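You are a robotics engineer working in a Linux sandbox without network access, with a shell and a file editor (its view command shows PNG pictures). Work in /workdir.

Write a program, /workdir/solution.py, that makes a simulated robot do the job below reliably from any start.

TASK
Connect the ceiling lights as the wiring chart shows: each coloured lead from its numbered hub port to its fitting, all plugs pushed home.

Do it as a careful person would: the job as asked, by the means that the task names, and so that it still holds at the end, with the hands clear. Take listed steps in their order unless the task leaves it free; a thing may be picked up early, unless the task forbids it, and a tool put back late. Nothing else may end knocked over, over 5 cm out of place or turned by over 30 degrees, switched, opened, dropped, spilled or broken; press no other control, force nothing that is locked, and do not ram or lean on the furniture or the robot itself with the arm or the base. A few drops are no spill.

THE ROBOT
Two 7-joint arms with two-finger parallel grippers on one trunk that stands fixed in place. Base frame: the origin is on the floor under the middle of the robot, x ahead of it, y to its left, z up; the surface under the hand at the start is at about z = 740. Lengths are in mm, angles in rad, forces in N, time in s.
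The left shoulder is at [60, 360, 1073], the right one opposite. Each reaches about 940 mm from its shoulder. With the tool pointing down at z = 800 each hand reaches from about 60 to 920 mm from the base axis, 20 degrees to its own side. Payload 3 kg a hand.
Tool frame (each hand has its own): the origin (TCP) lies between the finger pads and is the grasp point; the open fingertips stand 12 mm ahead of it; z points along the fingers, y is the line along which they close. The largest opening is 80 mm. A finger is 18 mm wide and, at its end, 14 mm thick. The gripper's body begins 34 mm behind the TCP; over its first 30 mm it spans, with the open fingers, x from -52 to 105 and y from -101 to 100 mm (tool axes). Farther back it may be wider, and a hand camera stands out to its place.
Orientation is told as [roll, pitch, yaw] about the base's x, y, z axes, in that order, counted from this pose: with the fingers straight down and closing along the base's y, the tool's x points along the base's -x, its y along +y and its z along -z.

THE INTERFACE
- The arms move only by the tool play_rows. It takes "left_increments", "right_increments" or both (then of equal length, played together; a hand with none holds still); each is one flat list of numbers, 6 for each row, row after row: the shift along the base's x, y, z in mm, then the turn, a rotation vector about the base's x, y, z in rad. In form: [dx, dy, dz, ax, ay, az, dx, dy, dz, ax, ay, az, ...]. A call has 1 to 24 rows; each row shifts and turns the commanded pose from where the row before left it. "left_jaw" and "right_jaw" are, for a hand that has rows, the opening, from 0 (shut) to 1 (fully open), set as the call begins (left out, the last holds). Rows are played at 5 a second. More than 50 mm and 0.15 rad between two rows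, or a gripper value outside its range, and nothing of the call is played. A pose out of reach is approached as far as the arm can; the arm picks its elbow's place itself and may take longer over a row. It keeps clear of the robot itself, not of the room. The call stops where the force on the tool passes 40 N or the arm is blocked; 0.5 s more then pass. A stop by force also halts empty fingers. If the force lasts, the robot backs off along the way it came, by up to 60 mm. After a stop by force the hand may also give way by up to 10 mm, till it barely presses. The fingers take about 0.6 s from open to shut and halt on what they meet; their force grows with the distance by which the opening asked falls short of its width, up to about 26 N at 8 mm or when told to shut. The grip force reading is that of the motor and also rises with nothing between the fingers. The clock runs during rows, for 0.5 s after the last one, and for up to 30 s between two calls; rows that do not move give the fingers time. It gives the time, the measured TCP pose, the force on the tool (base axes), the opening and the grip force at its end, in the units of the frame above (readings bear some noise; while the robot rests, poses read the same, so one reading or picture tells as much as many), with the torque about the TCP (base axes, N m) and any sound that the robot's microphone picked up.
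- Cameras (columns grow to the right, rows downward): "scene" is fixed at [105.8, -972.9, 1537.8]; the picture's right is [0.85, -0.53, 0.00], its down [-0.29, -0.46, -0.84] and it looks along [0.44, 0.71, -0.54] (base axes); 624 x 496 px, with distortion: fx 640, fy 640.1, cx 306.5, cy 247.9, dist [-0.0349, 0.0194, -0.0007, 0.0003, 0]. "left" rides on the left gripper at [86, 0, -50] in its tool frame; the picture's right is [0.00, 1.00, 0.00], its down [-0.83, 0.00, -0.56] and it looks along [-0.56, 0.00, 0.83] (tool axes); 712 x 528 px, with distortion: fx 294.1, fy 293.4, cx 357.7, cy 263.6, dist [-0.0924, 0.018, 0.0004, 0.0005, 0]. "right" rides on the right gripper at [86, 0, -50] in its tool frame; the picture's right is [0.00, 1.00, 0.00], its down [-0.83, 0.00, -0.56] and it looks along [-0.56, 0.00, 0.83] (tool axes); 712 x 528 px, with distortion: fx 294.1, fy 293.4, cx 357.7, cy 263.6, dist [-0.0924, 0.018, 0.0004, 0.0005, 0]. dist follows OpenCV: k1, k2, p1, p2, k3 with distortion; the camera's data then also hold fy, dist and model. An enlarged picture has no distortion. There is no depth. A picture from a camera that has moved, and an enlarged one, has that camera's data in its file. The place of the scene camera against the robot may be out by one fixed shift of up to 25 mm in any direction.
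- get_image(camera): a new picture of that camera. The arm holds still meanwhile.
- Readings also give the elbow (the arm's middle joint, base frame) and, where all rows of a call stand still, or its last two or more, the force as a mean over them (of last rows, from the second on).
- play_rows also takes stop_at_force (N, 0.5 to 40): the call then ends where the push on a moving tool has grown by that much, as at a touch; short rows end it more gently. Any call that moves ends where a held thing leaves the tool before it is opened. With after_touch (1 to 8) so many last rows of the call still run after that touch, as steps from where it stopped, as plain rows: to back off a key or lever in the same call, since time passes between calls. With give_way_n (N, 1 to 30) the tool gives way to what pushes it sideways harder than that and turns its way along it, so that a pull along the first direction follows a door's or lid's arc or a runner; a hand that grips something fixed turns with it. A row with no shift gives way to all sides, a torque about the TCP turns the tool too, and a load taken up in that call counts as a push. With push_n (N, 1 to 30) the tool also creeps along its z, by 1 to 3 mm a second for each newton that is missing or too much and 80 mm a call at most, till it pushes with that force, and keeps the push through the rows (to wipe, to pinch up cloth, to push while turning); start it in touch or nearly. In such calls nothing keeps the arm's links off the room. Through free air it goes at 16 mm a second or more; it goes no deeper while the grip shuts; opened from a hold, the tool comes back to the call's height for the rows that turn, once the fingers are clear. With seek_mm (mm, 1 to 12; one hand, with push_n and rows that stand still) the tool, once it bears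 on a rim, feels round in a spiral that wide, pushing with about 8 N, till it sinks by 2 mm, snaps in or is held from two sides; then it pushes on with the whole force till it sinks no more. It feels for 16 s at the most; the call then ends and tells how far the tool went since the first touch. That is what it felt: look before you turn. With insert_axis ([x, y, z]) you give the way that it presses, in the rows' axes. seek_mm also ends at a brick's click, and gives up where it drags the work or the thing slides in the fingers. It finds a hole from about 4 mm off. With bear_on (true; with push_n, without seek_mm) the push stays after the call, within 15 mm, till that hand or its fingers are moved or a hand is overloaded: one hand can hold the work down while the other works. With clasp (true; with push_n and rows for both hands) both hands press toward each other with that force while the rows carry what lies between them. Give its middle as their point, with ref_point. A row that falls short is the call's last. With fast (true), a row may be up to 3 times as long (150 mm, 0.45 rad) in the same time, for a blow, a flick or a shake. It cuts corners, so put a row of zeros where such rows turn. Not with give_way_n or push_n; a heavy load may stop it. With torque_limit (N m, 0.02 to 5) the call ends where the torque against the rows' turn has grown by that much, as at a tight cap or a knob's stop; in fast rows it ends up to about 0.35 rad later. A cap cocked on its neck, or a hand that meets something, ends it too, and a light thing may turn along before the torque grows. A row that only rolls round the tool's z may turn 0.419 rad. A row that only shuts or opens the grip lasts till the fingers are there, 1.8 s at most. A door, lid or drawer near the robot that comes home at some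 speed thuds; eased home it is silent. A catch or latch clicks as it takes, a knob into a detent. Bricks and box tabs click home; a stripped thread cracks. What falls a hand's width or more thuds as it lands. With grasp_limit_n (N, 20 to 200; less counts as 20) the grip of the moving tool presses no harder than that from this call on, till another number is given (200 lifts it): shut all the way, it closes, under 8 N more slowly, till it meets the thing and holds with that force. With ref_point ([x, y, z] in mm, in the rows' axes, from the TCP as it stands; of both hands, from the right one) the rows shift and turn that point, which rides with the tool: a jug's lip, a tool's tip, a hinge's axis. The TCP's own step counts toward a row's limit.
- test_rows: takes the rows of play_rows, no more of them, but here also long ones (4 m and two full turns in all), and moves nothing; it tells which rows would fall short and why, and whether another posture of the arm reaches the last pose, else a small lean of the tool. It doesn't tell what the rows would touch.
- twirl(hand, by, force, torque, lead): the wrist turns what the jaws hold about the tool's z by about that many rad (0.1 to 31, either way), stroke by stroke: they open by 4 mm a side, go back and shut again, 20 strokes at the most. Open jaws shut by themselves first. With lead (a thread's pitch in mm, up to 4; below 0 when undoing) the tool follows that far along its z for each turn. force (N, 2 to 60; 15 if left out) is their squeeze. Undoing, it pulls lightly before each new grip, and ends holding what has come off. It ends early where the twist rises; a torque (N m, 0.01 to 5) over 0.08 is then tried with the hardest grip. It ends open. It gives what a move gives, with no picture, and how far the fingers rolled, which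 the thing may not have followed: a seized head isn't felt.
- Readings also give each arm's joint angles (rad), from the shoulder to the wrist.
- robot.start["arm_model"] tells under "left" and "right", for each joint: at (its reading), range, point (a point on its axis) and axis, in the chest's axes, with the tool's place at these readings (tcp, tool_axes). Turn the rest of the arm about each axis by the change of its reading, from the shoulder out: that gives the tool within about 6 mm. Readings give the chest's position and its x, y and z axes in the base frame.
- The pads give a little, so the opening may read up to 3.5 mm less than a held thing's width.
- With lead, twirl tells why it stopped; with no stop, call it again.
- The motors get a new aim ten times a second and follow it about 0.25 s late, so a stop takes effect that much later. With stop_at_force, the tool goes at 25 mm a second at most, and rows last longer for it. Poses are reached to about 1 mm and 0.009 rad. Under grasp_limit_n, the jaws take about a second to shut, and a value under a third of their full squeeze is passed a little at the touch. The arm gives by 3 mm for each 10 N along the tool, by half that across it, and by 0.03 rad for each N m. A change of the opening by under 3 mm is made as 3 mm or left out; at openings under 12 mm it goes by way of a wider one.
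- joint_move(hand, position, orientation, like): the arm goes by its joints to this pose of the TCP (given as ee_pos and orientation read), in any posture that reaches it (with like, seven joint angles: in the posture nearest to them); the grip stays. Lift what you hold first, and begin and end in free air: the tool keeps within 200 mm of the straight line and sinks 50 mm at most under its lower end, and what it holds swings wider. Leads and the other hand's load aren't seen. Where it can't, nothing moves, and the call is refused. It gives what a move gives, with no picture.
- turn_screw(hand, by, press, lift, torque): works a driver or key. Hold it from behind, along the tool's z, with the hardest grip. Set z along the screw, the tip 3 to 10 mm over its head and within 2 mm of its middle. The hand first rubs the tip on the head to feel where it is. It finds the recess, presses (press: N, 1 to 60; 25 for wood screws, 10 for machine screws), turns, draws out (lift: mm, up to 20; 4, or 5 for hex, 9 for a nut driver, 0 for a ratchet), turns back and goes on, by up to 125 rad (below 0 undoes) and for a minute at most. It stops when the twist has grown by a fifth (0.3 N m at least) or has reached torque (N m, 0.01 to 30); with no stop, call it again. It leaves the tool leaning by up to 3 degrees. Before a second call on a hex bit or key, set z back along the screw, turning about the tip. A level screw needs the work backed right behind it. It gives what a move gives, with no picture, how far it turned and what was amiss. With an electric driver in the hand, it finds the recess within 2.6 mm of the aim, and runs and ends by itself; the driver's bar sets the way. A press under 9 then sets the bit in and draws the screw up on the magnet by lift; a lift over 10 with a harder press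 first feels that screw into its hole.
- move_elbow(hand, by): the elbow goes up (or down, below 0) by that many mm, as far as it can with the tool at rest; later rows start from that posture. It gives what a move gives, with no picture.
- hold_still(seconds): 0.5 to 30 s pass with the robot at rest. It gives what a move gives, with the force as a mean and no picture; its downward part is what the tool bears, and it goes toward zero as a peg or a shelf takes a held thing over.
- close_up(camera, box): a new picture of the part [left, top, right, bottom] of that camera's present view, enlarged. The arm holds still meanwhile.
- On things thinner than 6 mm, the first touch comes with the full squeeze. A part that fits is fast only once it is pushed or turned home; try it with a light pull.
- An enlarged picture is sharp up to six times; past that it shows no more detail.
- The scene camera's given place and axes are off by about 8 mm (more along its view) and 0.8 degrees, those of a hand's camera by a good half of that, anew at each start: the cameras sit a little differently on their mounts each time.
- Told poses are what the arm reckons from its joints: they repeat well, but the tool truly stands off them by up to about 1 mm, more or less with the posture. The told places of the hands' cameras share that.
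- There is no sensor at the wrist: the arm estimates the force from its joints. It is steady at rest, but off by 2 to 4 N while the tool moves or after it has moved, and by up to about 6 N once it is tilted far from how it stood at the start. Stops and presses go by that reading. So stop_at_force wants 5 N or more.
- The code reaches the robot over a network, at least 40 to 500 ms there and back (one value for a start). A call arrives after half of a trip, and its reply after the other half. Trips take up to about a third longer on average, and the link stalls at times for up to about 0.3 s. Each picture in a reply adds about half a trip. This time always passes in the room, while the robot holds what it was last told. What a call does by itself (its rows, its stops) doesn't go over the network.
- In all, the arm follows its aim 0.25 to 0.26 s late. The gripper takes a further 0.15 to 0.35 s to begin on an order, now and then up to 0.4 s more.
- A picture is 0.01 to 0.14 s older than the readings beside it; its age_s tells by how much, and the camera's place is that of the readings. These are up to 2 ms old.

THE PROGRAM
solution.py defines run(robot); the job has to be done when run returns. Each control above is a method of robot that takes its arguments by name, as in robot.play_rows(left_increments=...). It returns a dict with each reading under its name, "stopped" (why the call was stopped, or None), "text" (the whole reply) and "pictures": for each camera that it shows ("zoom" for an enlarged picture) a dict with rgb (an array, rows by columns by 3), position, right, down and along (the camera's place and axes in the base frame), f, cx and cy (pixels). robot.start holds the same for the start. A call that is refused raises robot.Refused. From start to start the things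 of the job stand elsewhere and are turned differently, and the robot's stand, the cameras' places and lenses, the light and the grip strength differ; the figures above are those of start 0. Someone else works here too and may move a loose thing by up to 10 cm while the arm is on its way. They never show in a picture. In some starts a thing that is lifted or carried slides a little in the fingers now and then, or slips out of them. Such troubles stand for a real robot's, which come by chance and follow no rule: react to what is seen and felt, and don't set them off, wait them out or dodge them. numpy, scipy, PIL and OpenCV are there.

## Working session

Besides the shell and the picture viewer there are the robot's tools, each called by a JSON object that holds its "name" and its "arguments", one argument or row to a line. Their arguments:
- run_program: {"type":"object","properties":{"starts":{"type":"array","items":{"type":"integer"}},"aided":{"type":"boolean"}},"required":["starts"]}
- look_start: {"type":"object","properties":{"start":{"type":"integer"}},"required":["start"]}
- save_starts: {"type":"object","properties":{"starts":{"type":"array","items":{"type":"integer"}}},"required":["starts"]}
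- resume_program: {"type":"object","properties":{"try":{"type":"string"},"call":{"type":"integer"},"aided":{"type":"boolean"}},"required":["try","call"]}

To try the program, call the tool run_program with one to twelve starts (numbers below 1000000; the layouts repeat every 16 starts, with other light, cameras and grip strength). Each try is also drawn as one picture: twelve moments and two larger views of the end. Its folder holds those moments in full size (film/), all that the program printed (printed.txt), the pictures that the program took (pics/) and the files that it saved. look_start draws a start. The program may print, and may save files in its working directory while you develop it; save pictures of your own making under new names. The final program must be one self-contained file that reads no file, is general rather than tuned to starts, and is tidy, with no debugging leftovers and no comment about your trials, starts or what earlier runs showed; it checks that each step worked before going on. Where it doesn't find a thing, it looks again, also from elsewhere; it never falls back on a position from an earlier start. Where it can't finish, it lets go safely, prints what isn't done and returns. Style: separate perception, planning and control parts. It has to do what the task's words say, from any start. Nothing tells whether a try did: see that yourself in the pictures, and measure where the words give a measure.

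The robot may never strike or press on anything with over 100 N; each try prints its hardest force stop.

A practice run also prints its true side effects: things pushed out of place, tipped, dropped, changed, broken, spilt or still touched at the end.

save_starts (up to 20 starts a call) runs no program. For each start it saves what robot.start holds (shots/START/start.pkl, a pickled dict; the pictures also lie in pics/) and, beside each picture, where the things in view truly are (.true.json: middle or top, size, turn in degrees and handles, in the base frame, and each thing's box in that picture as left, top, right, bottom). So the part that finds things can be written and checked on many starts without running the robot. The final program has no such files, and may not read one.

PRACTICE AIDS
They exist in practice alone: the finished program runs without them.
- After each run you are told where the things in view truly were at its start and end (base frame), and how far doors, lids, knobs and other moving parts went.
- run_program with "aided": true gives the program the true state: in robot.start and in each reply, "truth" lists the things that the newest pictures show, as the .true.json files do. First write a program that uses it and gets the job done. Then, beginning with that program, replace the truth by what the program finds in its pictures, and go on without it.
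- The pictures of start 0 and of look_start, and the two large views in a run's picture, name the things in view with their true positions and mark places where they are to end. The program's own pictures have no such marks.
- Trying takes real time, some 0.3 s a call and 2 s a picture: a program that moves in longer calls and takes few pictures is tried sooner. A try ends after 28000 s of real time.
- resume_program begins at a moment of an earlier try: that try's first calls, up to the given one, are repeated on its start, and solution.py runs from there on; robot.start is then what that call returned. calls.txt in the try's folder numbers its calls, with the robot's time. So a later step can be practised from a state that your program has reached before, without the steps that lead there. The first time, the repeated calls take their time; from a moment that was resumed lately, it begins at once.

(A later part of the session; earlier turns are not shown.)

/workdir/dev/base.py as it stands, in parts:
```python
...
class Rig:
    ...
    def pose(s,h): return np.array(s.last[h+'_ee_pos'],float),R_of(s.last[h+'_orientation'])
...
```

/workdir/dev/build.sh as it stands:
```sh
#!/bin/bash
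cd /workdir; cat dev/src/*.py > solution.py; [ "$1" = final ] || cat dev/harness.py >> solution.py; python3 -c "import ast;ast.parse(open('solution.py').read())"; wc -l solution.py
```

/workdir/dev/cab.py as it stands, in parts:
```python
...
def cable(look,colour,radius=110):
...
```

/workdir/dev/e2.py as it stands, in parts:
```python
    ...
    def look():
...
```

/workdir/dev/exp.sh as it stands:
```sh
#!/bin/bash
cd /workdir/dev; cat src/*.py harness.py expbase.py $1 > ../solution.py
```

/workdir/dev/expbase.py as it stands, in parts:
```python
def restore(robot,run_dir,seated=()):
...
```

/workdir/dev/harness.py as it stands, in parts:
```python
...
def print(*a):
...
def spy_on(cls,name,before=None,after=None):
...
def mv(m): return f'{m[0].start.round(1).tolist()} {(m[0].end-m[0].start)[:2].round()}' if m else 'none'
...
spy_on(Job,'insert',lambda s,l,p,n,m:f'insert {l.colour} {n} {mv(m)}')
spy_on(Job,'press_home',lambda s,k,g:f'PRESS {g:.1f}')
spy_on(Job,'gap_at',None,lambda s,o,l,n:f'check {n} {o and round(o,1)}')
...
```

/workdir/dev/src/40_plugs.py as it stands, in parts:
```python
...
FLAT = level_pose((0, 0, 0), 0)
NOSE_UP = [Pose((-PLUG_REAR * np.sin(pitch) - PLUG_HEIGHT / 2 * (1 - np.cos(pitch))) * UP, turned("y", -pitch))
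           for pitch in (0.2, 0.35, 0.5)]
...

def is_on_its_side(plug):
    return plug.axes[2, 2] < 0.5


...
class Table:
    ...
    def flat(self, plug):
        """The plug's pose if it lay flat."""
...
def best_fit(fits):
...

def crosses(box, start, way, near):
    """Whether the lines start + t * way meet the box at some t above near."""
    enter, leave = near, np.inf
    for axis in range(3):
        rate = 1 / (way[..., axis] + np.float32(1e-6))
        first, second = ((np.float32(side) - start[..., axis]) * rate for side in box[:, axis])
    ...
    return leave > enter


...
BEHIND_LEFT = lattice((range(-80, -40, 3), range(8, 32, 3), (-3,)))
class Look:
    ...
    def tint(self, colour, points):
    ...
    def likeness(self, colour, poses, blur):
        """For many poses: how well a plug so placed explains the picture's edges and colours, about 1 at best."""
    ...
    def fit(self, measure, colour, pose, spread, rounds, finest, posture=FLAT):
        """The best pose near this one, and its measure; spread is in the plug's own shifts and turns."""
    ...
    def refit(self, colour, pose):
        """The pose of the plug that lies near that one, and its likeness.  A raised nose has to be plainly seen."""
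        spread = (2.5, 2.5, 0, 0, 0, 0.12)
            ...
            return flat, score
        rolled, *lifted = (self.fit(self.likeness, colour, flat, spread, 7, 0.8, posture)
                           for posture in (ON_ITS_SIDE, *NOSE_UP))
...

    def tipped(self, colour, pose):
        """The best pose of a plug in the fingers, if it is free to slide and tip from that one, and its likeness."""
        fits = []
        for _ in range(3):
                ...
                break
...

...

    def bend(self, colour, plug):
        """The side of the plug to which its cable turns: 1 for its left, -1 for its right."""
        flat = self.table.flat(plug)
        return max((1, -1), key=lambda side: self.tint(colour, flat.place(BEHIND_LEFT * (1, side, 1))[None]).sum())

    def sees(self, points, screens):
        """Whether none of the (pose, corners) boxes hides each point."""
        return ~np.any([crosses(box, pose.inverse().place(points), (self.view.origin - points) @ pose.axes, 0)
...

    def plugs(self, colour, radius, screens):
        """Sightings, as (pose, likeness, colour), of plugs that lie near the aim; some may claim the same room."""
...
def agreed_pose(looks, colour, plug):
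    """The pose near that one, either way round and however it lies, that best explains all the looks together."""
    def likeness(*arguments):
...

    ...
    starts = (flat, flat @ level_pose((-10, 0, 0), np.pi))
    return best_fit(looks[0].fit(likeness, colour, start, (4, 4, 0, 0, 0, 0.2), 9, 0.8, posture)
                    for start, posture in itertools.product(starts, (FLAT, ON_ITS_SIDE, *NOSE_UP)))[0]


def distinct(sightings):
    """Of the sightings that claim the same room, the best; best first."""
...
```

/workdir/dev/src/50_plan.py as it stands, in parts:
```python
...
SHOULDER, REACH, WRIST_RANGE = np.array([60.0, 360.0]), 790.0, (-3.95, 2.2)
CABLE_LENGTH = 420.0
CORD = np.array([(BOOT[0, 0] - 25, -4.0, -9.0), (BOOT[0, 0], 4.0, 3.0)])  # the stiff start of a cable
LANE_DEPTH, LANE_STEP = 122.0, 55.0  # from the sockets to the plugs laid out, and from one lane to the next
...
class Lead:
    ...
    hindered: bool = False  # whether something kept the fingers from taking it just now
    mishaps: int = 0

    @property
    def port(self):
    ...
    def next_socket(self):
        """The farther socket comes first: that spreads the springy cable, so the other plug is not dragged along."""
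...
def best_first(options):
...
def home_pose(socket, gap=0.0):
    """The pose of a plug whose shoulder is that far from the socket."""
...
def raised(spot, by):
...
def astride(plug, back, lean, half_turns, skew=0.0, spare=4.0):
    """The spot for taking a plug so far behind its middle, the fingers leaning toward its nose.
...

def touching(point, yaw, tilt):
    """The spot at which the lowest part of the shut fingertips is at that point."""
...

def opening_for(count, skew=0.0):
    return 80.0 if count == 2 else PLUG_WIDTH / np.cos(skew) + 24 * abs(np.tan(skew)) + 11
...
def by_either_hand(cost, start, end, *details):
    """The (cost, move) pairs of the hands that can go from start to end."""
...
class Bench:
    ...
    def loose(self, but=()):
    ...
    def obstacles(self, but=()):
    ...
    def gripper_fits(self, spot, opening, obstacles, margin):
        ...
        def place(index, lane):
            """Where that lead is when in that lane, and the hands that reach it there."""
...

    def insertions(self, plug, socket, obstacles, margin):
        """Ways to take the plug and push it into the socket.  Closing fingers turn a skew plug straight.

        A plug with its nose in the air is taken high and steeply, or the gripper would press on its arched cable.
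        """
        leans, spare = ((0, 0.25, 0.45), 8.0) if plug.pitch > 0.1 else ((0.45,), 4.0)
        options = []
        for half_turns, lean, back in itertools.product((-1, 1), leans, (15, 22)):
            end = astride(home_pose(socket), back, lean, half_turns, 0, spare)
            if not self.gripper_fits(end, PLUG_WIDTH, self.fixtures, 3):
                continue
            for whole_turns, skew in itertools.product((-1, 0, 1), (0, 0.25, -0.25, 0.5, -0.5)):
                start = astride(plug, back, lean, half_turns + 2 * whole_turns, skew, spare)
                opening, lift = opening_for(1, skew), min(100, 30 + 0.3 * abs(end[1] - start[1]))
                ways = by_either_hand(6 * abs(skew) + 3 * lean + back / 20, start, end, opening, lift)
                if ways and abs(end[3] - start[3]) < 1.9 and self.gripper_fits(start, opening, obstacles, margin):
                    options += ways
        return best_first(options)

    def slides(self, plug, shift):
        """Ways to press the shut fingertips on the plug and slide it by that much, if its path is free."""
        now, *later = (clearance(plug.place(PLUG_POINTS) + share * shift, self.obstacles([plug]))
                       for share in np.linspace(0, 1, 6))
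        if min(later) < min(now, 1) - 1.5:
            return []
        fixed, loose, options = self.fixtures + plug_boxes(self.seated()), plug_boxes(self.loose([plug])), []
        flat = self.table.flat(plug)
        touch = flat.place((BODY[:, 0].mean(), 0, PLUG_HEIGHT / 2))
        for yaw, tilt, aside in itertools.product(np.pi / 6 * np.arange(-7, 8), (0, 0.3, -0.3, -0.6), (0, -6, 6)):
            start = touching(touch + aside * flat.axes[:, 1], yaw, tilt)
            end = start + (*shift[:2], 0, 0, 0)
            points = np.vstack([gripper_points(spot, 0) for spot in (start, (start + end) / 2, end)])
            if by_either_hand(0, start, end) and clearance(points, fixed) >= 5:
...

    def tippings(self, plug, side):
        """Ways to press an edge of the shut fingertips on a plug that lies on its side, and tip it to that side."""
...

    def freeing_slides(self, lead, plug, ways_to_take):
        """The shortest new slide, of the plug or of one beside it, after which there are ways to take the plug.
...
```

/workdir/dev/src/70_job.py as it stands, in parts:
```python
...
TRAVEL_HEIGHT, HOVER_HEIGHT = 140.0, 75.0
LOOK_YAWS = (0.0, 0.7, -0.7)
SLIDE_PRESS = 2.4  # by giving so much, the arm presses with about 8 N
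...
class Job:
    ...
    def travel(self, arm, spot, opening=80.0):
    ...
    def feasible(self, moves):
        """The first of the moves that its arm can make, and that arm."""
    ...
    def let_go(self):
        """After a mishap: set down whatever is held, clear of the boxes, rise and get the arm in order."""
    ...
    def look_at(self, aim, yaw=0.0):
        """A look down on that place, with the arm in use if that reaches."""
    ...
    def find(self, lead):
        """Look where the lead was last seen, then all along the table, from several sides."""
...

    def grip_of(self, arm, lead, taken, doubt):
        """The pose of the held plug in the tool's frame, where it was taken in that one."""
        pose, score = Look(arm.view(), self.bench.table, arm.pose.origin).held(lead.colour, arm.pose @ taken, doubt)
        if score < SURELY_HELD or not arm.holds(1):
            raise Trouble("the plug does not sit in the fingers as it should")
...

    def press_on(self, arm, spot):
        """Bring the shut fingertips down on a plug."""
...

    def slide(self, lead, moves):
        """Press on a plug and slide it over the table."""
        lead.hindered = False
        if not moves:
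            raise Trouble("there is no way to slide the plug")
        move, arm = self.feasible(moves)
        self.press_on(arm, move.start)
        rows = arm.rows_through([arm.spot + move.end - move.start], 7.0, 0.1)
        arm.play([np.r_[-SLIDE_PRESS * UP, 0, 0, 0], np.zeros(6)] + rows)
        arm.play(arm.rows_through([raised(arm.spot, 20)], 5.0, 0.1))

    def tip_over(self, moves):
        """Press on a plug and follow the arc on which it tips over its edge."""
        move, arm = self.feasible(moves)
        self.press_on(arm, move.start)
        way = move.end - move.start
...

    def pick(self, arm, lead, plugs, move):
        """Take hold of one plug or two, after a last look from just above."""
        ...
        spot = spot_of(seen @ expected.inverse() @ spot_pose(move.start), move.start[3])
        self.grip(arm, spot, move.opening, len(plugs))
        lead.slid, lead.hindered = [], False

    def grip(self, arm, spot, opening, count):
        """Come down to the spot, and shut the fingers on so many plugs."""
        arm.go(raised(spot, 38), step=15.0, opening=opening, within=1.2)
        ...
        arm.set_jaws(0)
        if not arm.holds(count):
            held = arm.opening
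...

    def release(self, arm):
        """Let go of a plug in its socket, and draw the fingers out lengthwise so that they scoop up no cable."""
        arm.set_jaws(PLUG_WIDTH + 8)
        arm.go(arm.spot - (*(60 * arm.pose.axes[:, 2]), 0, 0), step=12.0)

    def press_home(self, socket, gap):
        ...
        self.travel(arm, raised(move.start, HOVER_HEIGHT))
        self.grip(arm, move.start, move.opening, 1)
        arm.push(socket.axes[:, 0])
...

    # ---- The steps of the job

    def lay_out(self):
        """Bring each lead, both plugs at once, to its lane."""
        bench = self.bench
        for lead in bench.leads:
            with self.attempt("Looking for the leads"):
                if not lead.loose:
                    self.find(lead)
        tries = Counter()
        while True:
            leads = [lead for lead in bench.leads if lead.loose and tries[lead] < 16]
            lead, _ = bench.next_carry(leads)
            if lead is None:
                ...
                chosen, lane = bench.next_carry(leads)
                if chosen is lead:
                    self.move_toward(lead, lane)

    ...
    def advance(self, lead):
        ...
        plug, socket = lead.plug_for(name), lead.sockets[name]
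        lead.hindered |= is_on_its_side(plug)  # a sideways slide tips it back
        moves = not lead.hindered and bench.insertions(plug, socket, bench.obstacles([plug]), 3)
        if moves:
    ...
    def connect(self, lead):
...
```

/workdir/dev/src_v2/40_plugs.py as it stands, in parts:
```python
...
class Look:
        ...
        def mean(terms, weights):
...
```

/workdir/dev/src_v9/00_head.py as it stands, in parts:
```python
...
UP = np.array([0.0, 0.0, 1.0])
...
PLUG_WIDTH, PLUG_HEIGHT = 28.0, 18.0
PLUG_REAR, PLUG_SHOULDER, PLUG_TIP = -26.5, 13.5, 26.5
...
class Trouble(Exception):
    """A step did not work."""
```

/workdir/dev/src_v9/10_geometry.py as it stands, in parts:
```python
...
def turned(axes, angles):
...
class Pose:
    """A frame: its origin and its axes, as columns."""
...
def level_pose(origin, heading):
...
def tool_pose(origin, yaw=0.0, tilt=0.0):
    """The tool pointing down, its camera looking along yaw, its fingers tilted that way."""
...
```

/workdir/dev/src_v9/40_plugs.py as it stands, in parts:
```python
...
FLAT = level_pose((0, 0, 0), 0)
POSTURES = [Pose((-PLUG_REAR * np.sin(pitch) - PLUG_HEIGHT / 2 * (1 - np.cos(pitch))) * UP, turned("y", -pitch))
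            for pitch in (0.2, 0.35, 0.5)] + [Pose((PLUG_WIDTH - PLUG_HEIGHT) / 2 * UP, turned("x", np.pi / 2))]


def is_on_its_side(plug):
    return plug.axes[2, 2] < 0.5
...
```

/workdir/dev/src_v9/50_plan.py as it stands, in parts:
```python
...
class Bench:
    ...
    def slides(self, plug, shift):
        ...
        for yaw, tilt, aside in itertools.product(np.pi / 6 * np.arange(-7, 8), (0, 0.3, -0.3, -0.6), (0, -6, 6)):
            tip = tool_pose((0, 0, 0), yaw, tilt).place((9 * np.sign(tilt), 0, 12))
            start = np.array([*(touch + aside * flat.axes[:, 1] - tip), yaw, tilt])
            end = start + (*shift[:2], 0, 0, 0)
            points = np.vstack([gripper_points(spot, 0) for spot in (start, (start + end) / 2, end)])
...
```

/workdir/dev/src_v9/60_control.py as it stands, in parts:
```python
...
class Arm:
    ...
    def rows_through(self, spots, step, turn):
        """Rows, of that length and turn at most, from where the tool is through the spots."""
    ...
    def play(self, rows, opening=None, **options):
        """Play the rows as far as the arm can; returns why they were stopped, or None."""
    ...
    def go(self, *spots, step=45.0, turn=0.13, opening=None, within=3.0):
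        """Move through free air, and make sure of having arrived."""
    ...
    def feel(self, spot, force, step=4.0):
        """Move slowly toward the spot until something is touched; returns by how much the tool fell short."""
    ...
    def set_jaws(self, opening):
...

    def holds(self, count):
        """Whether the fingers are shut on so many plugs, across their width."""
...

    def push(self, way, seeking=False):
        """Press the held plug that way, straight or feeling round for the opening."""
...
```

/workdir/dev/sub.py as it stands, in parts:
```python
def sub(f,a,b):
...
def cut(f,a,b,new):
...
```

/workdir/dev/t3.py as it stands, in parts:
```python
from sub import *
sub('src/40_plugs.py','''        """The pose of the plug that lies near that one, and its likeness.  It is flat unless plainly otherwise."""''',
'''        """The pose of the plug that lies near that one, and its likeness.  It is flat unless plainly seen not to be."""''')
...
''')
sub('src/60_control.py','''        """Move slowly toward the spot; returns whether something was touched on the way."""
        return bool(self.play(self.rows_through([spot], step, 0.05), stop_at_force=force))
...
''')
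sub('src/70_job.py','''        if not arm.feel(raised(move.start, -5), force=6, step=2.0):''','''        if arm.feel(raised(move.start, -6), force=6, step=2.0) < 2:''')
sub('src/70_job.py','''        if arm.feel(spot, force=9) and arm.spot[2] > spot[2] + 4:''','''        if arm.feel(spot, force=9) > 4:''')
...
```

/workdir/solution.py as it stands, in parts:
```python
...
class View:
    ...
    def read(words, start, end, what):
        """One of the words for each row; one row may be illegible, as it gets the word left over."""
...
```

```bash
cd /workdir/dev; cat > /tmp/e.py <<'E'
from sub import *
# perception
sub('src/40_plugs.py','''def crosses(box''','''def likeliest(fits):
    """The best of the fits of a plug on the table; a raised nose has to be plainly seen."""
    return best_fit((pose, score - 0.03 * (pose.pitch > 0.1)) for pose, score in fits)


def crosses(box''')
sub('src/40_plugs.py','''and its likeness.  A raised nose has to be plainly seen."""''','''and its likeness."""''')
cut('src/40_plugs.py','''        rolled, *lifted =''','''    def tipped(''','''        return likeliest([(flat, score)] + [self.fit(self.likeness, colour, flat, spread, 7, 0.8, posture)
                                            for posture in POSTURES])

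''')
cut('src/40_plugs.py','''NOSE_UP = [Pose(''','''def is_on_its_side''','''POSTURES = [Pose((-PLUG_REAR * np.sin(pitch) - PLUG_HEIGHT / 2 * (1 - np.cos(pitch))) * UP, turned("y", -pitch))
            for pitch in (0.2, 0.35, 0.5)] + [Pose((PLUG_WIDTH - PLUG_HEIGHT) / 2 * UP, turned("x", np.pi / 2))]


''')
cut('src/40_plugs.py','''    def bend(self''','''    def sees(self''','''    def bend(self, colour, plug):
        """By how much more of the plug's cable lies to its left than to its right."""
        sides = np.array([BEHIND_LEFT, BEHIND_LEFT * (1, -1, 1)])
        left, right = self.tint(colour, self.table.flat(plug).place(sides)).mean(1)
        return left - right

''')
cut('src/40_plugs.py','''    return best_fit(looks[0].fit(''','''def distinct(''','''    return likeliest(looks[0].fit(likeness, colour, start, (4, 4, 0, 0, 0, 0.2), 9, 0.8, posture)
                     for start, posture in itertools.product(starts, (FLAT, *POSTURES)))[0]


''')
# planning
cut('src/50_plan.py','''def touching(point''','''def opening_for(''','''def end_to_end(plug, yaw, tilt):
    """The spot for taking a plug between its nose and its rear, the fingertips just clear of its cable."""
    return np.array([*tool_pose(plug.origin, yaw, tilt).place((0, 0, -19)), yaw, tilt])


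''')
sub('src/50_plan.py','''            start = touching(touch + aside * flat.axes[:, 1], yaw, tilt)
''','''            tip = tool_pose((0, 0, 0), yaw, tilt).place((9 * np.sign(tilt), 0, 12))
            start = np.array([*(touch + aside * flat.axes[:, 1] - tip), yaw, tilt])
''')
cut('src/50_plan.py','''    def tippings(self''','''    def freeing_slides(''','')
cut('src/50_plan.py','''    def insertions(self''','''    def slides(self''','''    def insertions(self, plug, socket, obstacles, margin):
        """Ways to take the plug and push it into the socket.  Closing fingers turn a skew plug straight.

        A plug with its nose in the air is taken high, squarely and as steeply as the socket allows,
        or the gripper would knock its arched cable over.
        """
        leans, skews, spare = (0.45,), (0, 0.25, -0.25, 0.5, -0.5), 4.0
        if plug.pitch > 0.1:
            leans, skews, spare = (0, 0.25, 0.45), (0,), 8.0
        ends = {(lean, half_turns, back): astride(home_pose(socket), back, lean, half_turns, 0, spare)
                for lean, half_turns, back in itertools.product(leans, (-1, 1), (15, 22))}
        ends = {manner: end for manner, end in ends.items() if self.gripper_fits(end, PLUG_WIDTH, self.fixtures, 3)}
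        options = []
        for (lean, half_turns, back), whole_turns, skew in itertools.product(ends, (-1, 0, 1), skews):
            start = astride(plug, back, lean, half_turns + 2 * whole_turns, skew, spare)
            end = ends[lean, half_turns, back]
            opening, lift = opening_for(1, skew), min(100, 30 + 0.3 * abs(end[1] - start[1]))
            ways = lean == min(ends)[0] and by_either_hand(6 * abs(skew) + back / 20, start, end, opening, lift)
            if ways and abs(end[3] - start[3]) < 1.9 and self.gripper_fits(start, opening, obstacles, margin):
                options += ways
        return best_first(options)

    def rollings(self, plug, side, obstacles, margin):
        """Ways to take a plug that lies on its side by its ends, and roll it to its left (1) or its right (-1)."""
        options = []
        for yaw in plug.heading + side * np.pi / 2 + 2 * np.pi * np.arange(-1, 2):
            start, end = end_to_end(plug, yaw, 0.5), raised(end_to_end(plug, yaw, -0.9), 8)
            if all(self.gripper_fits(spot, LENGTHWISE_OPENING, obstacles, margin) for spot in (start, end)):
                options += by_either_hand(abs(yaw), start, end, LENGTHWISE_OPENING, 12)
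        return best_first(options)

''')
sub('src/50_plan.py','''CABLE_LENGTH = 420.0
''','''CABLE_LENGTH, LENGTHWISE_OPENING = 420.0, 68.0
''')
sub('src/50_plan.py','''    mishaps: int = 0
''','''    mishaps: int = 0
    rolls: int = 0  # how often a plug of it was rolled off its side
''')
# control
cut('src/60_control.py','''    def holds(self, count):''','''    def push(self''','''    def holds(self, width):
        """Whether the fingers are shut on something that wide."""
        return abs(self.opening / width - 0.98) < 0.02 + 1.5 / width

''')
cut('src/70_job.py','''    def press_on(self''','''    def pick(self''','''    def slide(self, lead, moves):
        """Press the shut fingertips on a plug and slide it over the table."""
        lead.hindered = False
        if not moves:
            raise Trouble("there is no way to slide the plug")
        move, arm = self.feasible(moves)
        self.travel(arm, raised(move.start, HOVER_HEIGHT), opening=0.0)
        arm.go(raised(move.start, 30), step=20.0, within=1.5)
        if arm.feel(raised(move.start, -6), force=6, step=2.0) < 2:
            raise Trouble("the plug was not under the fingertips")
        rows = arm.rows_through([arm.spot + move.end - move.start], 7.0, 0.1)
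        arm.play([np.r_[-SLIDE_PRESS * UP, 0, 0, 0], np.zeros(6)] + rows)
        arm.play(arm.rows_through([raised(arm.spot, 20)], 5.0, 0.1))

''')
sub('src/70_job.py','arm.holds(1)','arm.holds(PLUG_WIDTH)')
sub('src/70_job.py','self.grip(arm, spot, move.opening, len(plugs))','self.grip(arm, spot, move.opening, len(plugs) * PLUG_WIDTH)')
sub('src/70_job.py','''    def grip(self, arm, spot, opening, count):
        """Come down to the spot, and shut the fingers on so many plugs."""''','''    def grip(self, arm, spot, opening, width):
        """Come down to the spot, and shut the fingers on something that wide."""''')
sub('src/70_job.py','arm.holds(count)','arm.holds(width)')
sub('src/70_job.py','self.grip(arm, move.start, move.opening, 1)','self.grip(arm, move.start, move.opening, PLUG_WIDTH)')
sub('src/70_job.py','''    def release(self, arm):
        """Let go of a plug in its socket, and draw the fingers out lengthwise so that they scoop up no cable."""
        arm.set_jaws(PLUG_WIDTH + 8)
''','''    def release(self, arm, opening=PLUG_WIDTH + 8):
        """Let go of a plug, and draw the fingers out lengthwise so that they scoop up no cable."""
        arm.set_jaws(opening)
''')
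sub('src/70_job.py','''    # ---- The steps of the job
''','''    def roll(self, lead, moves):
        """Take a plug that lies on its side by its ends, and roll it flat."""
        move, arm = self.feasible(moves)
        self.travel(arm, raised(move.start, HOVER_HEIGHT))
        self.grip(arm, move.start, move.opening, PLUG_TIP - PLUG_REAR)
        lead.slid, lead.hindered, lead.rolls = [], False, lead.rolls + 1
        arm.go(raised(move.start, move.lift), move.end)
        self.release(arm, move.opening)

    # ---- The steps of the job

    def set_right(self, lead):
        """Roll a plug of the lead off its side, or slide it free for that; returns whether one lay on its side.

        It is rolled so that the kink in its cable rises and, if it falls back, the other way.
        """
        bench, bends = self.bench, self.plugs_on_their_sides(lead)
        if not bends:
            return False
        plug = max(bends, key=lambda plug: abs(bends[plug]))
        side = (-1 if bends[plug] > 0 else 1) * (-1) ** lead.rolls
        moves = bench.rollings(plug, side, bench.obstacles([plug]), 0)
        if moves:
            self.roll(lead, moves)
        else:
            self.slide(lead, bench.freeing_slides(
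                lead, plug, lambda pose, obstacles: bench.rollings(pose, side, obstacles, 4)))
        return True
''')
sub('src/70_job.py','''    def grip_of(self''','''    def plugs_on_their_sides(self, lead):
        """Look at the lead's doubtful plugs from several sides; returns the cable's bend for each one on its side."""
        bends = {}
        for index, plug in enumerate(lead.loose):
            if lead.hindered or is_on_its_side(plug):
                looks = [self.look_at(plug.origin, yaw) for yaw in LOOK_YAWS]
                seen = agreed_pose(looks, lead.colour, plug)
                if is_on_its_side(seen) or is_on_its_side(plug):
                    lead.loose[index] = seen
                if is_on_its_side(seen):
                    bends[seen] = sum(look.bend(lead.colour, seen) for look in looks)
        return bends

    def grip_of(self''')
sub('src/70_job.py','''                if chosen is lead:
''','''                if chosen is lead and not self.set_right(lead):
''')
sub('src/70_job.py','''        self.find(lead)
        name = lead.next_socket()
''','''        self.find(lead)
        if self.set_right(lead):
            return None
        name = lead.next_socket()
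''')
sub('src/70_job.py','''        lead.hindered |= is_on_its_side(plug)  # a sideways slide tips it back
''','')
sub('harness.py','''spy_on(Job,'press_home\'''','''spy_on(Job,'roll',lambda s,l,m:f'ROLL {l.colour} {mv(m)}')
spy_on(Job,'plugs_on_their_sides',None,lambda s,o,l:'   examined '+str([(p.origin.round().tolist(),round(np.degrees(p.heading)),round(float(b),2)) for p,b in o.items()]) if o or l.hindered else '!!')
spy_on(Job,'press_home\'''')
E
PYTHONPATH=. python /tmp/e.py; sed -i 's/            return None\n        name/XX/' src/70_job.py
python - <<'E'
for w in (28,56,53): print(w, w*.98-(.02*w+1.5), w*.98+.02*w+1.5)
print('before',(25.5,29.5),(52,58))
E
cat > e3.py <<'E'
def experiment(robot):
    job,L=restore(robot,'055_start7009',('port 1','the white downlight','port 4','the black downlight'))
    job.active='left'; lead=L['red']; lead.loose=[level_pose((650,347,749),0),level_pose((659,400,749),0)]
    job.connect(lead); job.let_go()
E
./exp.sh e3.py
```

```text
28 25.38 29.499999999999996
56 52.26 57.49999999999999
53 49.379999999999995 54.5
before (25.5, 29.5) (52, 58)
```

{"name": "resume_program", "arguments": {
  "try": "055_start7009",
  "call": 358,
  "aided": true
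}}

```text
start 7009: the program ran to its end; ended at 1137 s after 71 calls; force stops 0; side effects: none; picture: runs/071_start7009/film.png
truly, at the start (base frame, mm): white lead middle [677.0, -289.0, 744.0]; white plug middle [694.0, -136.0, 749.0], turned 31.0 degrees; white plug middle [645.0, -166.0, 749.0], turned 32.0 degrees; red lead middle [843.0, -299.0, 785.0]; red plug middle [716.0, -315.0, 749.0], turned 109.0 degrees; red plug middle [735.0, -369.0, 749.0], turned 109.0 degrees; blue lead middle [842.0, 385.0, 744.0]; blue plug middle [716.0, 363.0, 749.0], turned 89.0 degrees; blue plug middle [715.0, 305.0, 749.0], turned 89.0 degrees; black lead middle [705.0, 142.0, 744.0]; black plug middle [678.0, -10.0, 749.0], turned -179.0 degrees; black plug middle [736.0, -9.0, 749.0], turned -179.0 degrees
truly, at the end (base frame, mm): white lead middle [626.0, 176.0, 755.0]; white plug middle [761.0, 78.0, 770.0], turned -90.0 degrees; white plug middle [761.0, 182.0, 770.0], turned -90.0 degrees; red lead middle [642.0, 161.0, 789.0]; red plug middle [761.0, 26.0, 770.0], turned -90.0 degrees; red plug middle [761.0, 297.0, 770.0], turned -90.0 degrees; blue lead middle [527.0, -412.0, 744.0]; blue plug middle [649.0, -372.0, 750.0], turned -89.0 degrees; blue plug middle [655.0, -344.0, 749.0], turned -91.0 degrees; black lead middle [612.0, -127.0, 755.0]; black plug middle [761.0, -182.0, 771.0], turned -90.0 degrees; black plug middle [761.0, -78.0, 770.0], turned -90.0 degrees
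[8 984s]    examined [([658.0, 346.0, 754.0], 11, -0.54)]
[8 984s] slide red [652.0, 344.4, 770.2, 0.0, 0.0] [-3. 14.]
[23 1014s]    examined [([655.0, 359.0, 754.0], 10, -0.52)]
[23 1014s] ROLL red [657.0, 350.1, 770.8, 1.7, 0.5] [-4. 24.]
[35 1045s] insert red port 2 [644.0, 357.6, 762.1, -2.6, -0.2] [ 102. -332.]
[49 1085s]    gap 13.1 sk -0.1 snap
[55 1098s] insert red the exit sign [622.4, 302.7, 758.9, -1.9, -0.4] [123.  -6.]
[67 1129s]    gap 2.8 st -2.4 snap
```

```bash
cd /workdir/dev; cat > /tmp/e.py <<'E'
from sub import *
sub('src/60_control.py','abs(self.opening / width - 0.98) < 0.02 + 1.5 / width','abs(self.opening - 0.98 * width) < 1 + width / PLUG_WIDTH')
sub('src/70_job.py','''        if self.set_right(lead):
            return None
''','''        if self.set_right(lead):
            return
''')
E
PYTHONPATH=. python /tmp/e.py; ./exp.sh e3.py
```

```text
(no output)
```

{"name": "resume_program", "arguments": {
  "try": "055_start7009",
  "call": 346,
  "aided": true
}}

```text
start 7009: the program ran to its end; ended at 1049 s after 46 calls; force stops 0; side effects: none; picture: runs/072_start7009/film.png
truly, at the start (base frame, mm): white lead middle [677.0, -289.0, 744.0]; white plug middle [694.0, -136.0, 749.0], turned 31.0 degrees; white plug middle [645.0, -166.0, 749.0], turned 32.0 degrees; red lead middle [843.0, -299.0, 785.0]; red plug middle [716.0, -315.0, 749.0], turned 109.0 degrees; red plug middle [735.0, -369.0, 749.0], turned 109.0 degrees; blue lead middle [842.0, 385.0, 744.0]; blue plug middle [716.0, 363.0, 749.0], turned 89.0 degrees; blue plug middle [715.0, 305.0, 749.0], turned 89.0 degrees; black lead middle [705.0, 142.0, 744.0]; black plug middle [678.0, -10.0, 749.0], turned -179.0 degrees; black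 plug middle [736.0, -9.0, 749.0], turned -179.0 degrees
truly, at the end (base frame, mm): white lead middle [626.0, 175.0, 755.0]; white plug middle [761.0, 78.0, 770.0], turned -90.0 degrees; white plug middle [761.0, 182.0, 770.0], turned -90.0 degrees; red lead middle [642.0, 161.0, 788.0]; red plug middle [761.0, 26.0, 770.0], turned -90.0 degrees; red plug middle [761.0, 297.0, 770.0], turned -90.0 degrees; blue lead middle [527.0, -412.0, 744.0]; blue plug middle [649.0, -372.0, 750.0], turned -89.0 degrees; blue plug middle [655.0, -344.0, 749.0], turned -91.0 degrees; black lead middle [612.0, -127.0, 755.0]; black plug middle [761.0, -182.0, 771.0], turned -90.0 degrees; black plug middle [761.0, -78.0, 770.0], turned -90.0 degrees
[2 940s] slide red [642.3, 341.5, 770.2, 0.0, 0.0] [  3. -14.]
[11 960s] insert red port 2 [632.9, 324.6, 762.1, -2.9, -0.2] [ 113. -299.]
[24 998s]    gap 10.9 sk -0.8 snap
[30 1011s] insert red the exit sign [625.9, 313.9, 758.9, -2.0, -0.4] [119. -18.]
[42 1041s]    gap 6.1 st -1.9 snap
```

{"name": "resume_program", "arguments": {
  "try": "055_start7009",
  "call": 411,
  "aided": true
}}

```text
start 7009: the program ran to its end; ended at 1411 s after 140 calls; force stops 0; side effects: none; picture: runs/073_start7009/film.png
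truly, at the start (base frame, mm): white lead middle [677.0, -289.0, 744.0]; white plug middle [694.0, -136.0, 749.0], turned 31.0 degrees; white plug middle [645.0, -166.0, 749.0], turned 32.0 degrees; red lead middle [843.0, -299.0, 785.0]; red plug middle [716.0, -315.0, 749.0], turned 109.0 degrees; red plug middle [735.0, -369.0, 749.0], turned 109.0 degrees; blue lead middle [842.0, 385.0, 744.0]; blue plug middle [716.0, 363.0, 749.0], turned 89.0 degrees; blue plug middle [715.0, 305.0, 749.0], turned 89.0 degrees; black lead middle [705.0, 142.0, 744.0]; black plug middle [678.0, -10.0, 749.0], turned -179.0 degrees; black plug middle [736.0, -9.0, 749.0], turned -179.0 degrees
truly, at the end (base frame, mm): white lead middle [624.0, 173.0, 755.0]; white plug middle [761.0, 78.0, 770.0], turned -91.0 degrees; white plug middle [761.0, 182.0, 770.0], turned -90.0 degrees; red lead middle [502.0, 311.0, 719.0]; red plug middle [617.0, 236.0, 760.0], turned -42.0 degrees; red plug middle [641.0, 352.0, 757.0], turned -12.0 degrees; blue lead middle [527.0, -412.0, 744.0]; blue plug middle [649.0, -372.0, 750.0], turned -89.0 degrees; blue plug middle [655.0, -344.0, 749.0], turned -91.0 degrees; black lead middle [612.0, -127.0, 755.0]; black plug middle [761.0, -182.0, 771.0], turned -90.0 degrees; black plug middle [761.0, -78.0, 770.0], turned -90.0 degrees
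[8 1098s]    examined [([663.0, 384.0, 754.0], 6, 0.01)]
[8 1098s] slide red [656.5, 383.6, 770.2, 0.0, 0.0] [-11.   9.]
[23 1129s]    examined [([643.0, 225.0, 754.0], -35, -0.42)]
[23 1129s] slide red [638.1, 228.8, 770.2, 0.0, 0.0] [-26.  -4.]
[44 1172s]    examined [([635.0, 389.0, 754.0], -169, 0.31)]
[44 1172s] ROLL red [637.0, 379.9, 770.8, 1.8, 0.5] [-5. 24.]
[51 1190s] Plugging in the red lead: the fingers closed to 39 mm
[66 1220s]    examined [([639.0, 390.0, 754.0], 3, 0.0)]
[66 1220s] ROLL red [639.8, 380.8, 770.8, 1.6, 0.5] [-1. 24.]
[101 1310s]    examined [([642.0, 369.0, 754.0], -4, 0.01)]
[101 1310s] ROLL red [641.3, 359.6, 770.8, 1.5, 0.5] [ 2. 24.]
```

```bash
cd /workdir/dev; cat > /tmp/e.py <<'E'
from sub import *
cut('src/70_job.py','''    def plugs_on_their_sides(''','''    def grip_of(self''','''    def plugs_on_their_sides(self, lead):
        """Look at the lead's loose plugs from several sides; returns the cable's bend for each one on its side."""
        bends = {}
        for index, plug in enumerate(lead.loose):
            looks = [self.look_at(plug.origin, yaw) for yaw in LOOK_YAWS]
            seen = agreed_pose(looks, lead.colour, plug)
            if is_on_its_side(seen) or is_on_its_side(plug):
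                lead.loose[index] = seen
            if is_on_its_side(seen):
                bends[seen] = sum(look.bend(lead.colour, seen) for look in looks)
        return bends

''')
sub('src/70_job.py','''        bench, bends = self.bench, self.plugs_on_their_sides(lead)
        if not bends:
''','''        bench = self.bench
        bends = (lead.hindered or any(map(is_on_its_side, lead.loose))) and self.plugs_on_their_sides(lead)
        if not bends:
''')
E
PYTHONPATH=. python /tmp/e.py; ./exp.sh e3.py
```

```text
(no output)
```

{"name": "resume_program", "arguments": {
  "try": "055_start7009",
  "call": 411,
  "aided": true
}}

```text
start 7009: the program ran to its end; ended at 1205 s after 51 calls; force stops 0; side effects: none; picture: runs/074_start7009/film.png
truly, at the start (base frame, mm): white lead middle [677.0, -289.0, 744.0]; white plug middle [694.0, -136.0, 749.0], turned 31.0 degrees; white plug middle [645.0, -166.0, 749.0], turned 32.0 degrees; red lead middle [843.0, -299.0, 785.0]; red plug middle [716.0, -315.0, 749.0], turned 109.0 degrees; red plug middle [735.0, -369.0, 749.0], turned 109.0 degrees; blue lead middle [842.0, 385.0, 744.0]; blue plug middle [716.0, 363.0, 749.0], turned 89.0 degrees; blue plug middle [715.0, 305.0, 749.0], turned 89.0 degrees; black lead middle [705.0, 142.0, 744.0]; black plug middle [678.0, -10.0, 749.0], turned -179.0 degrees; black plug middle [736.0, -9.0, 749.0], turned -179.0 degrees
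truly, at the end (base frame, mm): white lead middle [625.0, 174.0, 755.0]; white plug middle [761.0, 78.0, 770.0], turned -91.0 degrees; white plug middle [761.0, 182.0, 770.0], turned -90.0 degrees; red lead middle [518.0, 317.0, 727.0]; red plug middle [634.0, 231.0, 758.0], turned -47.0 degrees; red plug middle [662.0, 381.0, 755.0], turned -1.0 degrees; blue lead middle [527.0, -412.0, 744.0]; blue plug middle [649.0, -372.0, 750.0], turned -89.0 degrees; blue plug middle [655.0, -344.0, 749.0], turned -91.0 degrees; black lead middle [612.0, -127.0, 755.0]; black plug middle [761.0, -182.0, 771.0], turned -90.0 degrees; black plug middle [761.0, -78.0, 770.0], turned -90.0 degrees
[14 1111s]    examined [([643.0, 225.0, 754.0], -37, -0.52), ([663.0, 384.0, 754.0], 6, 0.0)]
[14 1111s] slide red [638.0, 229.2, 770.2, 0.0, 0.0] [-12.  -7.]
```

```bash
cd /workdir/dev; ./build.sh final; diff solution_final_v9.py ../solution.py | grep -v '^<' | cut -c1-130; awk 'length>120' ../solution.py; python -m pyflakes ../solution.py 2>&1 | head; python - <<'E'
import re,collections,ast
s=open('/workdir/solution.py').read(); c=collections.Counter(re.findall(r'[A-Za-z_]\w*',s))
names={n.name for n in ast.walk(ast.parse(s)) if isinstance(n,(ast.FunctionDef,ast.ClassDef))}|{n.id for n in ast.walk(ast.parse(s)) if isinstance(n,ast.Name)}
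print('single use:',[n for n in names if c[n]==1 and n not in dir(__builtins__)])
E
```

```text
1646 solution.py
443a444,448
> def likeliest(fits):
>     """The best of the fits of a plug on the table; a raised nose has to be plainly seen."""
>     return best_fit((pose, score - 0.03 * (pose.pitch > 0.1)) for pose, score in fits)
> 
> 
475a481
> BEHIND_LEFT = lattice((range(-80, -40, 3), range(8, 32, 3), (-3,)))
558c564
---
>         """The pose of the plug that lies near that one, and its likeness."""
561,566c567,570
---
>         if score < SURE - 0.12 or np.linalg.norm(flat.origin - self.aim) > 120:
>             return flat, score
>         return likeliest([(flat, score)] + [self.fit(self.likeness, colour, flat, spread, 7, 0.8, posture)
>                                             for posture in POSTURES])
598a603,608
>     def bend(self, colour, plug):
>         """By how much more of the plug's cable lies to its left than to its right."""
>         sides = np.array([BEHIND_LEFT, BEHIND_LEFT * (1, -1, 1)])
>         left, right = self.tint(colour, self.table.flat(plug).place(sides)).mean(1)
>         return left - right
> 
628a639,649
> def agreed_pose(looks, colour, plug):
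>     """The pose near that one, either way round and however it lies, that best explains all the looks together."""
>     def likeness(*arguments):
>         return np.mean([look.likeness(*arguments) for look in looks], axis=0)
> 
>     flat = looks[0].table.flat(plug)
>     starts = (flat, flat @ level_pose((-10, 0, 0), np.pi))
>     return likeliest(looks[0].fit(likeness, colour, start, (4, 4, 0, 0, 0, 0.2), 9, 0.8, posture)
>                      for start, posture in itertools.product(starts, (FLAT, *POSTURES)))[0]
> 
> 
645c666
---
> CABLE_LENGTH, LENGTHWISE_OPENING = 420.0, 68.0
659a681
>     rolls: int = 0  # how often a plug of it was rolled off its side
746a769,773
> def end_to_end(plug, yaw, tilt):
>     """The spot for taking a plug between its nose and its rear, the fingertips just clear of its cable."""
>     return np.array([*tool_pose(plug.origin, yaw, tilt).place((0, 0, -19)), yaw, tilt])
> 
> 
966c993,994
---
>         A plug with its nose in the air is taken high, squarely and as steeply as the socket allows,
>         or the gripper would knock its arched cable over.
968c996,1001
---
>         leans, skews, spare = (0.45,), (0, 0.25, -0.25, 0.5, -0.5), 4.0
>         if plug.pitch > 0.1:
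>             leans, skews, spare = (0, 0.25, 0.45), (0,), 8.0
>         ends = {(lean, half_turns, back): astride(home_pose(socket), back, lean, half_turns, 0, spare)
>                 for lean, half_turns, back in itertools.product(leans, (-1, 1), (15, 22))}
>         ends = {manner: end for manner, end in ends.items() if self.gripper_fits(end, PLUG_WIDTH, self.fixtures, 3)}
970,979c1003,1018
---
>         for (lean, half_turns, back), whole_turns, skew in itertools.product(ends, (-1, 0, 1), skews):
>             start = astride(plug, back, lean, half_turns + 2 * whole_turns, skew, spare)
>             end = ends[lean, half_turns, back]
>             opening, lift = opening_for(1, skew), min(100, 30 + 0.3 * abs(end[1] - start[1]))
>             ways = lean == min(ends)[0] and by_either_hand(6 * abs(skew) + back / 20, start, end, opening, lift)
>             if ways and abs(end[3] - start[3]) < 1.9 and self.gripper_fits(start, opening, obstacles, margin):
>                 options += ways
>         return best_first(options)
> 
>     def rollings(self, plug, side, obstacles, margin):
>         """Ways to take a plug that lies on its side by its ends, and roll it to its left (1) or its right (-1)."""
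>         options = []
>         for yaw in plug.heading + side * np.pi / 2 + 2 * np.pi * np.arange(-1, 2):
>             start, end = end_to_end(plug, yaw, 0.5), raised(end_to_end(plug, yaw, -0.9), 8)
>             if all(self.gripper_fits(spot, LENGTHWISE_OPENING, obstacles, margin) for spot in (start, end)):
>                 options += by_either_hand(abs(yaw), start, end, LENGTHWISE_OPENING, 12)
1121,1123c1160,1162
---
>     def holds(self, width):
>         """Whether the fingers are shut on something that wide."""
>         return abs(self.opening - 0.98 * width) < 1 + width / PLUG_WIDTH
1331a1371,1382
>     def plugs_on_their_sides(self, lead):
>         """Look at the lead's loose plugs from several sides; returns the cable's bend for each one on its side."""
>         bends = {}
>         for index, plug in enumerate(lead.loose):
>             looks = [self.look_at(plug.origin, yaw) for yaw in LOOK_YAWS]
>             seen = agreed_pose(looks, lead.colour, plug)
>             if is_on_its_side(seen) or is_on_its_side(plug):
>                 lead.loose[index] = seen
>             if is_on_its_side(seen):
>                 bends[seen] = sum(look.bend(lead.colour, seen) for look in looks)
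>         return bends
> 
1335c1386
---
>         if score < SURELY_HELD or not arm.holds(PLUG_WIDTH):
1373c1424
---
>         self.grip(arm, spot, move.opening, len(plugs) * PLUG_WIDTH)
1376,1377c1427,1428
---
>     def grip(self, arm, spot, opening, width):
>         """Come down to the spot, and shut the fingers on something that wide."""
1382c1433
---
>         if not arm.holds(width):
1442,1444c1493,1495
---
>     def release(self, arm, opening=PLUG_WIDTH + 8):
>         """Let go of a plug, and draw the fingers out lengthwise so that they scoop up no cable."""
>         arm.set_jaws(opening)
1451c1502
---
>         self.grip(arm, move.start, move.opening, PLUG_WIDTH)
1454a1506,1514
>     def roll(self, lead, moves):
>         """Take a plug that lies on its side by its ends, and roll it flat."""
>         move, arm = self.feasible(moves)
>         self.travel(arm, raised(move.start, HOVER_HEIGHT))
>         self.grip(arm, move.start, move.opening, PLUG_TIP - PLUG_REAR)
>         lead.slid, lead.hindered, lead.rolls = [], False, lead.rolls + 1
>         arm.go(raised(move.start, move.lift), move.end)
>         self.release(arm, move.opening)
> 
1456a1517,1535
>     def set_right(self, lead):
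>         """Roll a plug of the lead off its side, or slide it free for that; returns whether one lay on its side.
> 
>         It is rolled so that the kink in its cable rises and, if it falls back, the other way.
>         """
>         bench = self.bench
>         bends = (lead.hindered or any(map(is_on_its_side, lead.loose))) and self.plugs_on_their_sides(lead)
>         if not bends:
>             return False
>         plug = max(bends, key=lambda plug: abs(bends[plug]))
>         side = (-1 if bends[plug] > 0 else 1) * (-1) ** lead.rolls
>         moves = bench.rollings(plug, side, bench.obstacles([plug]), 0)
>         if moves:
>             self.roll(lead, moves)
>         else:
>             self.slide(lead, bench.freeing_slides(
>                 lead, plug, lambda pose, obstacles: bench.rollings(pose, side, obstacles, 4)))
>         return True
> 
1474c1553
---
>                 if chosen is lead and not self.set_right(lead):
1501a1581,1582
>         if self.set_right(lead):
>             return
1504d1584
python3.13: No module named pyflakes
single use: ['run']
```

```bash
cd /workdir; cp solution.py dev/solution_final_v10.py; rm -rf dev/src_v10; cp -r dev/src dev/src_v10; md5sum solution.py; grep -c harness solution.py
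```

```text
56761bcd6f2d2e2769659077248d7012  solution.py
0
```

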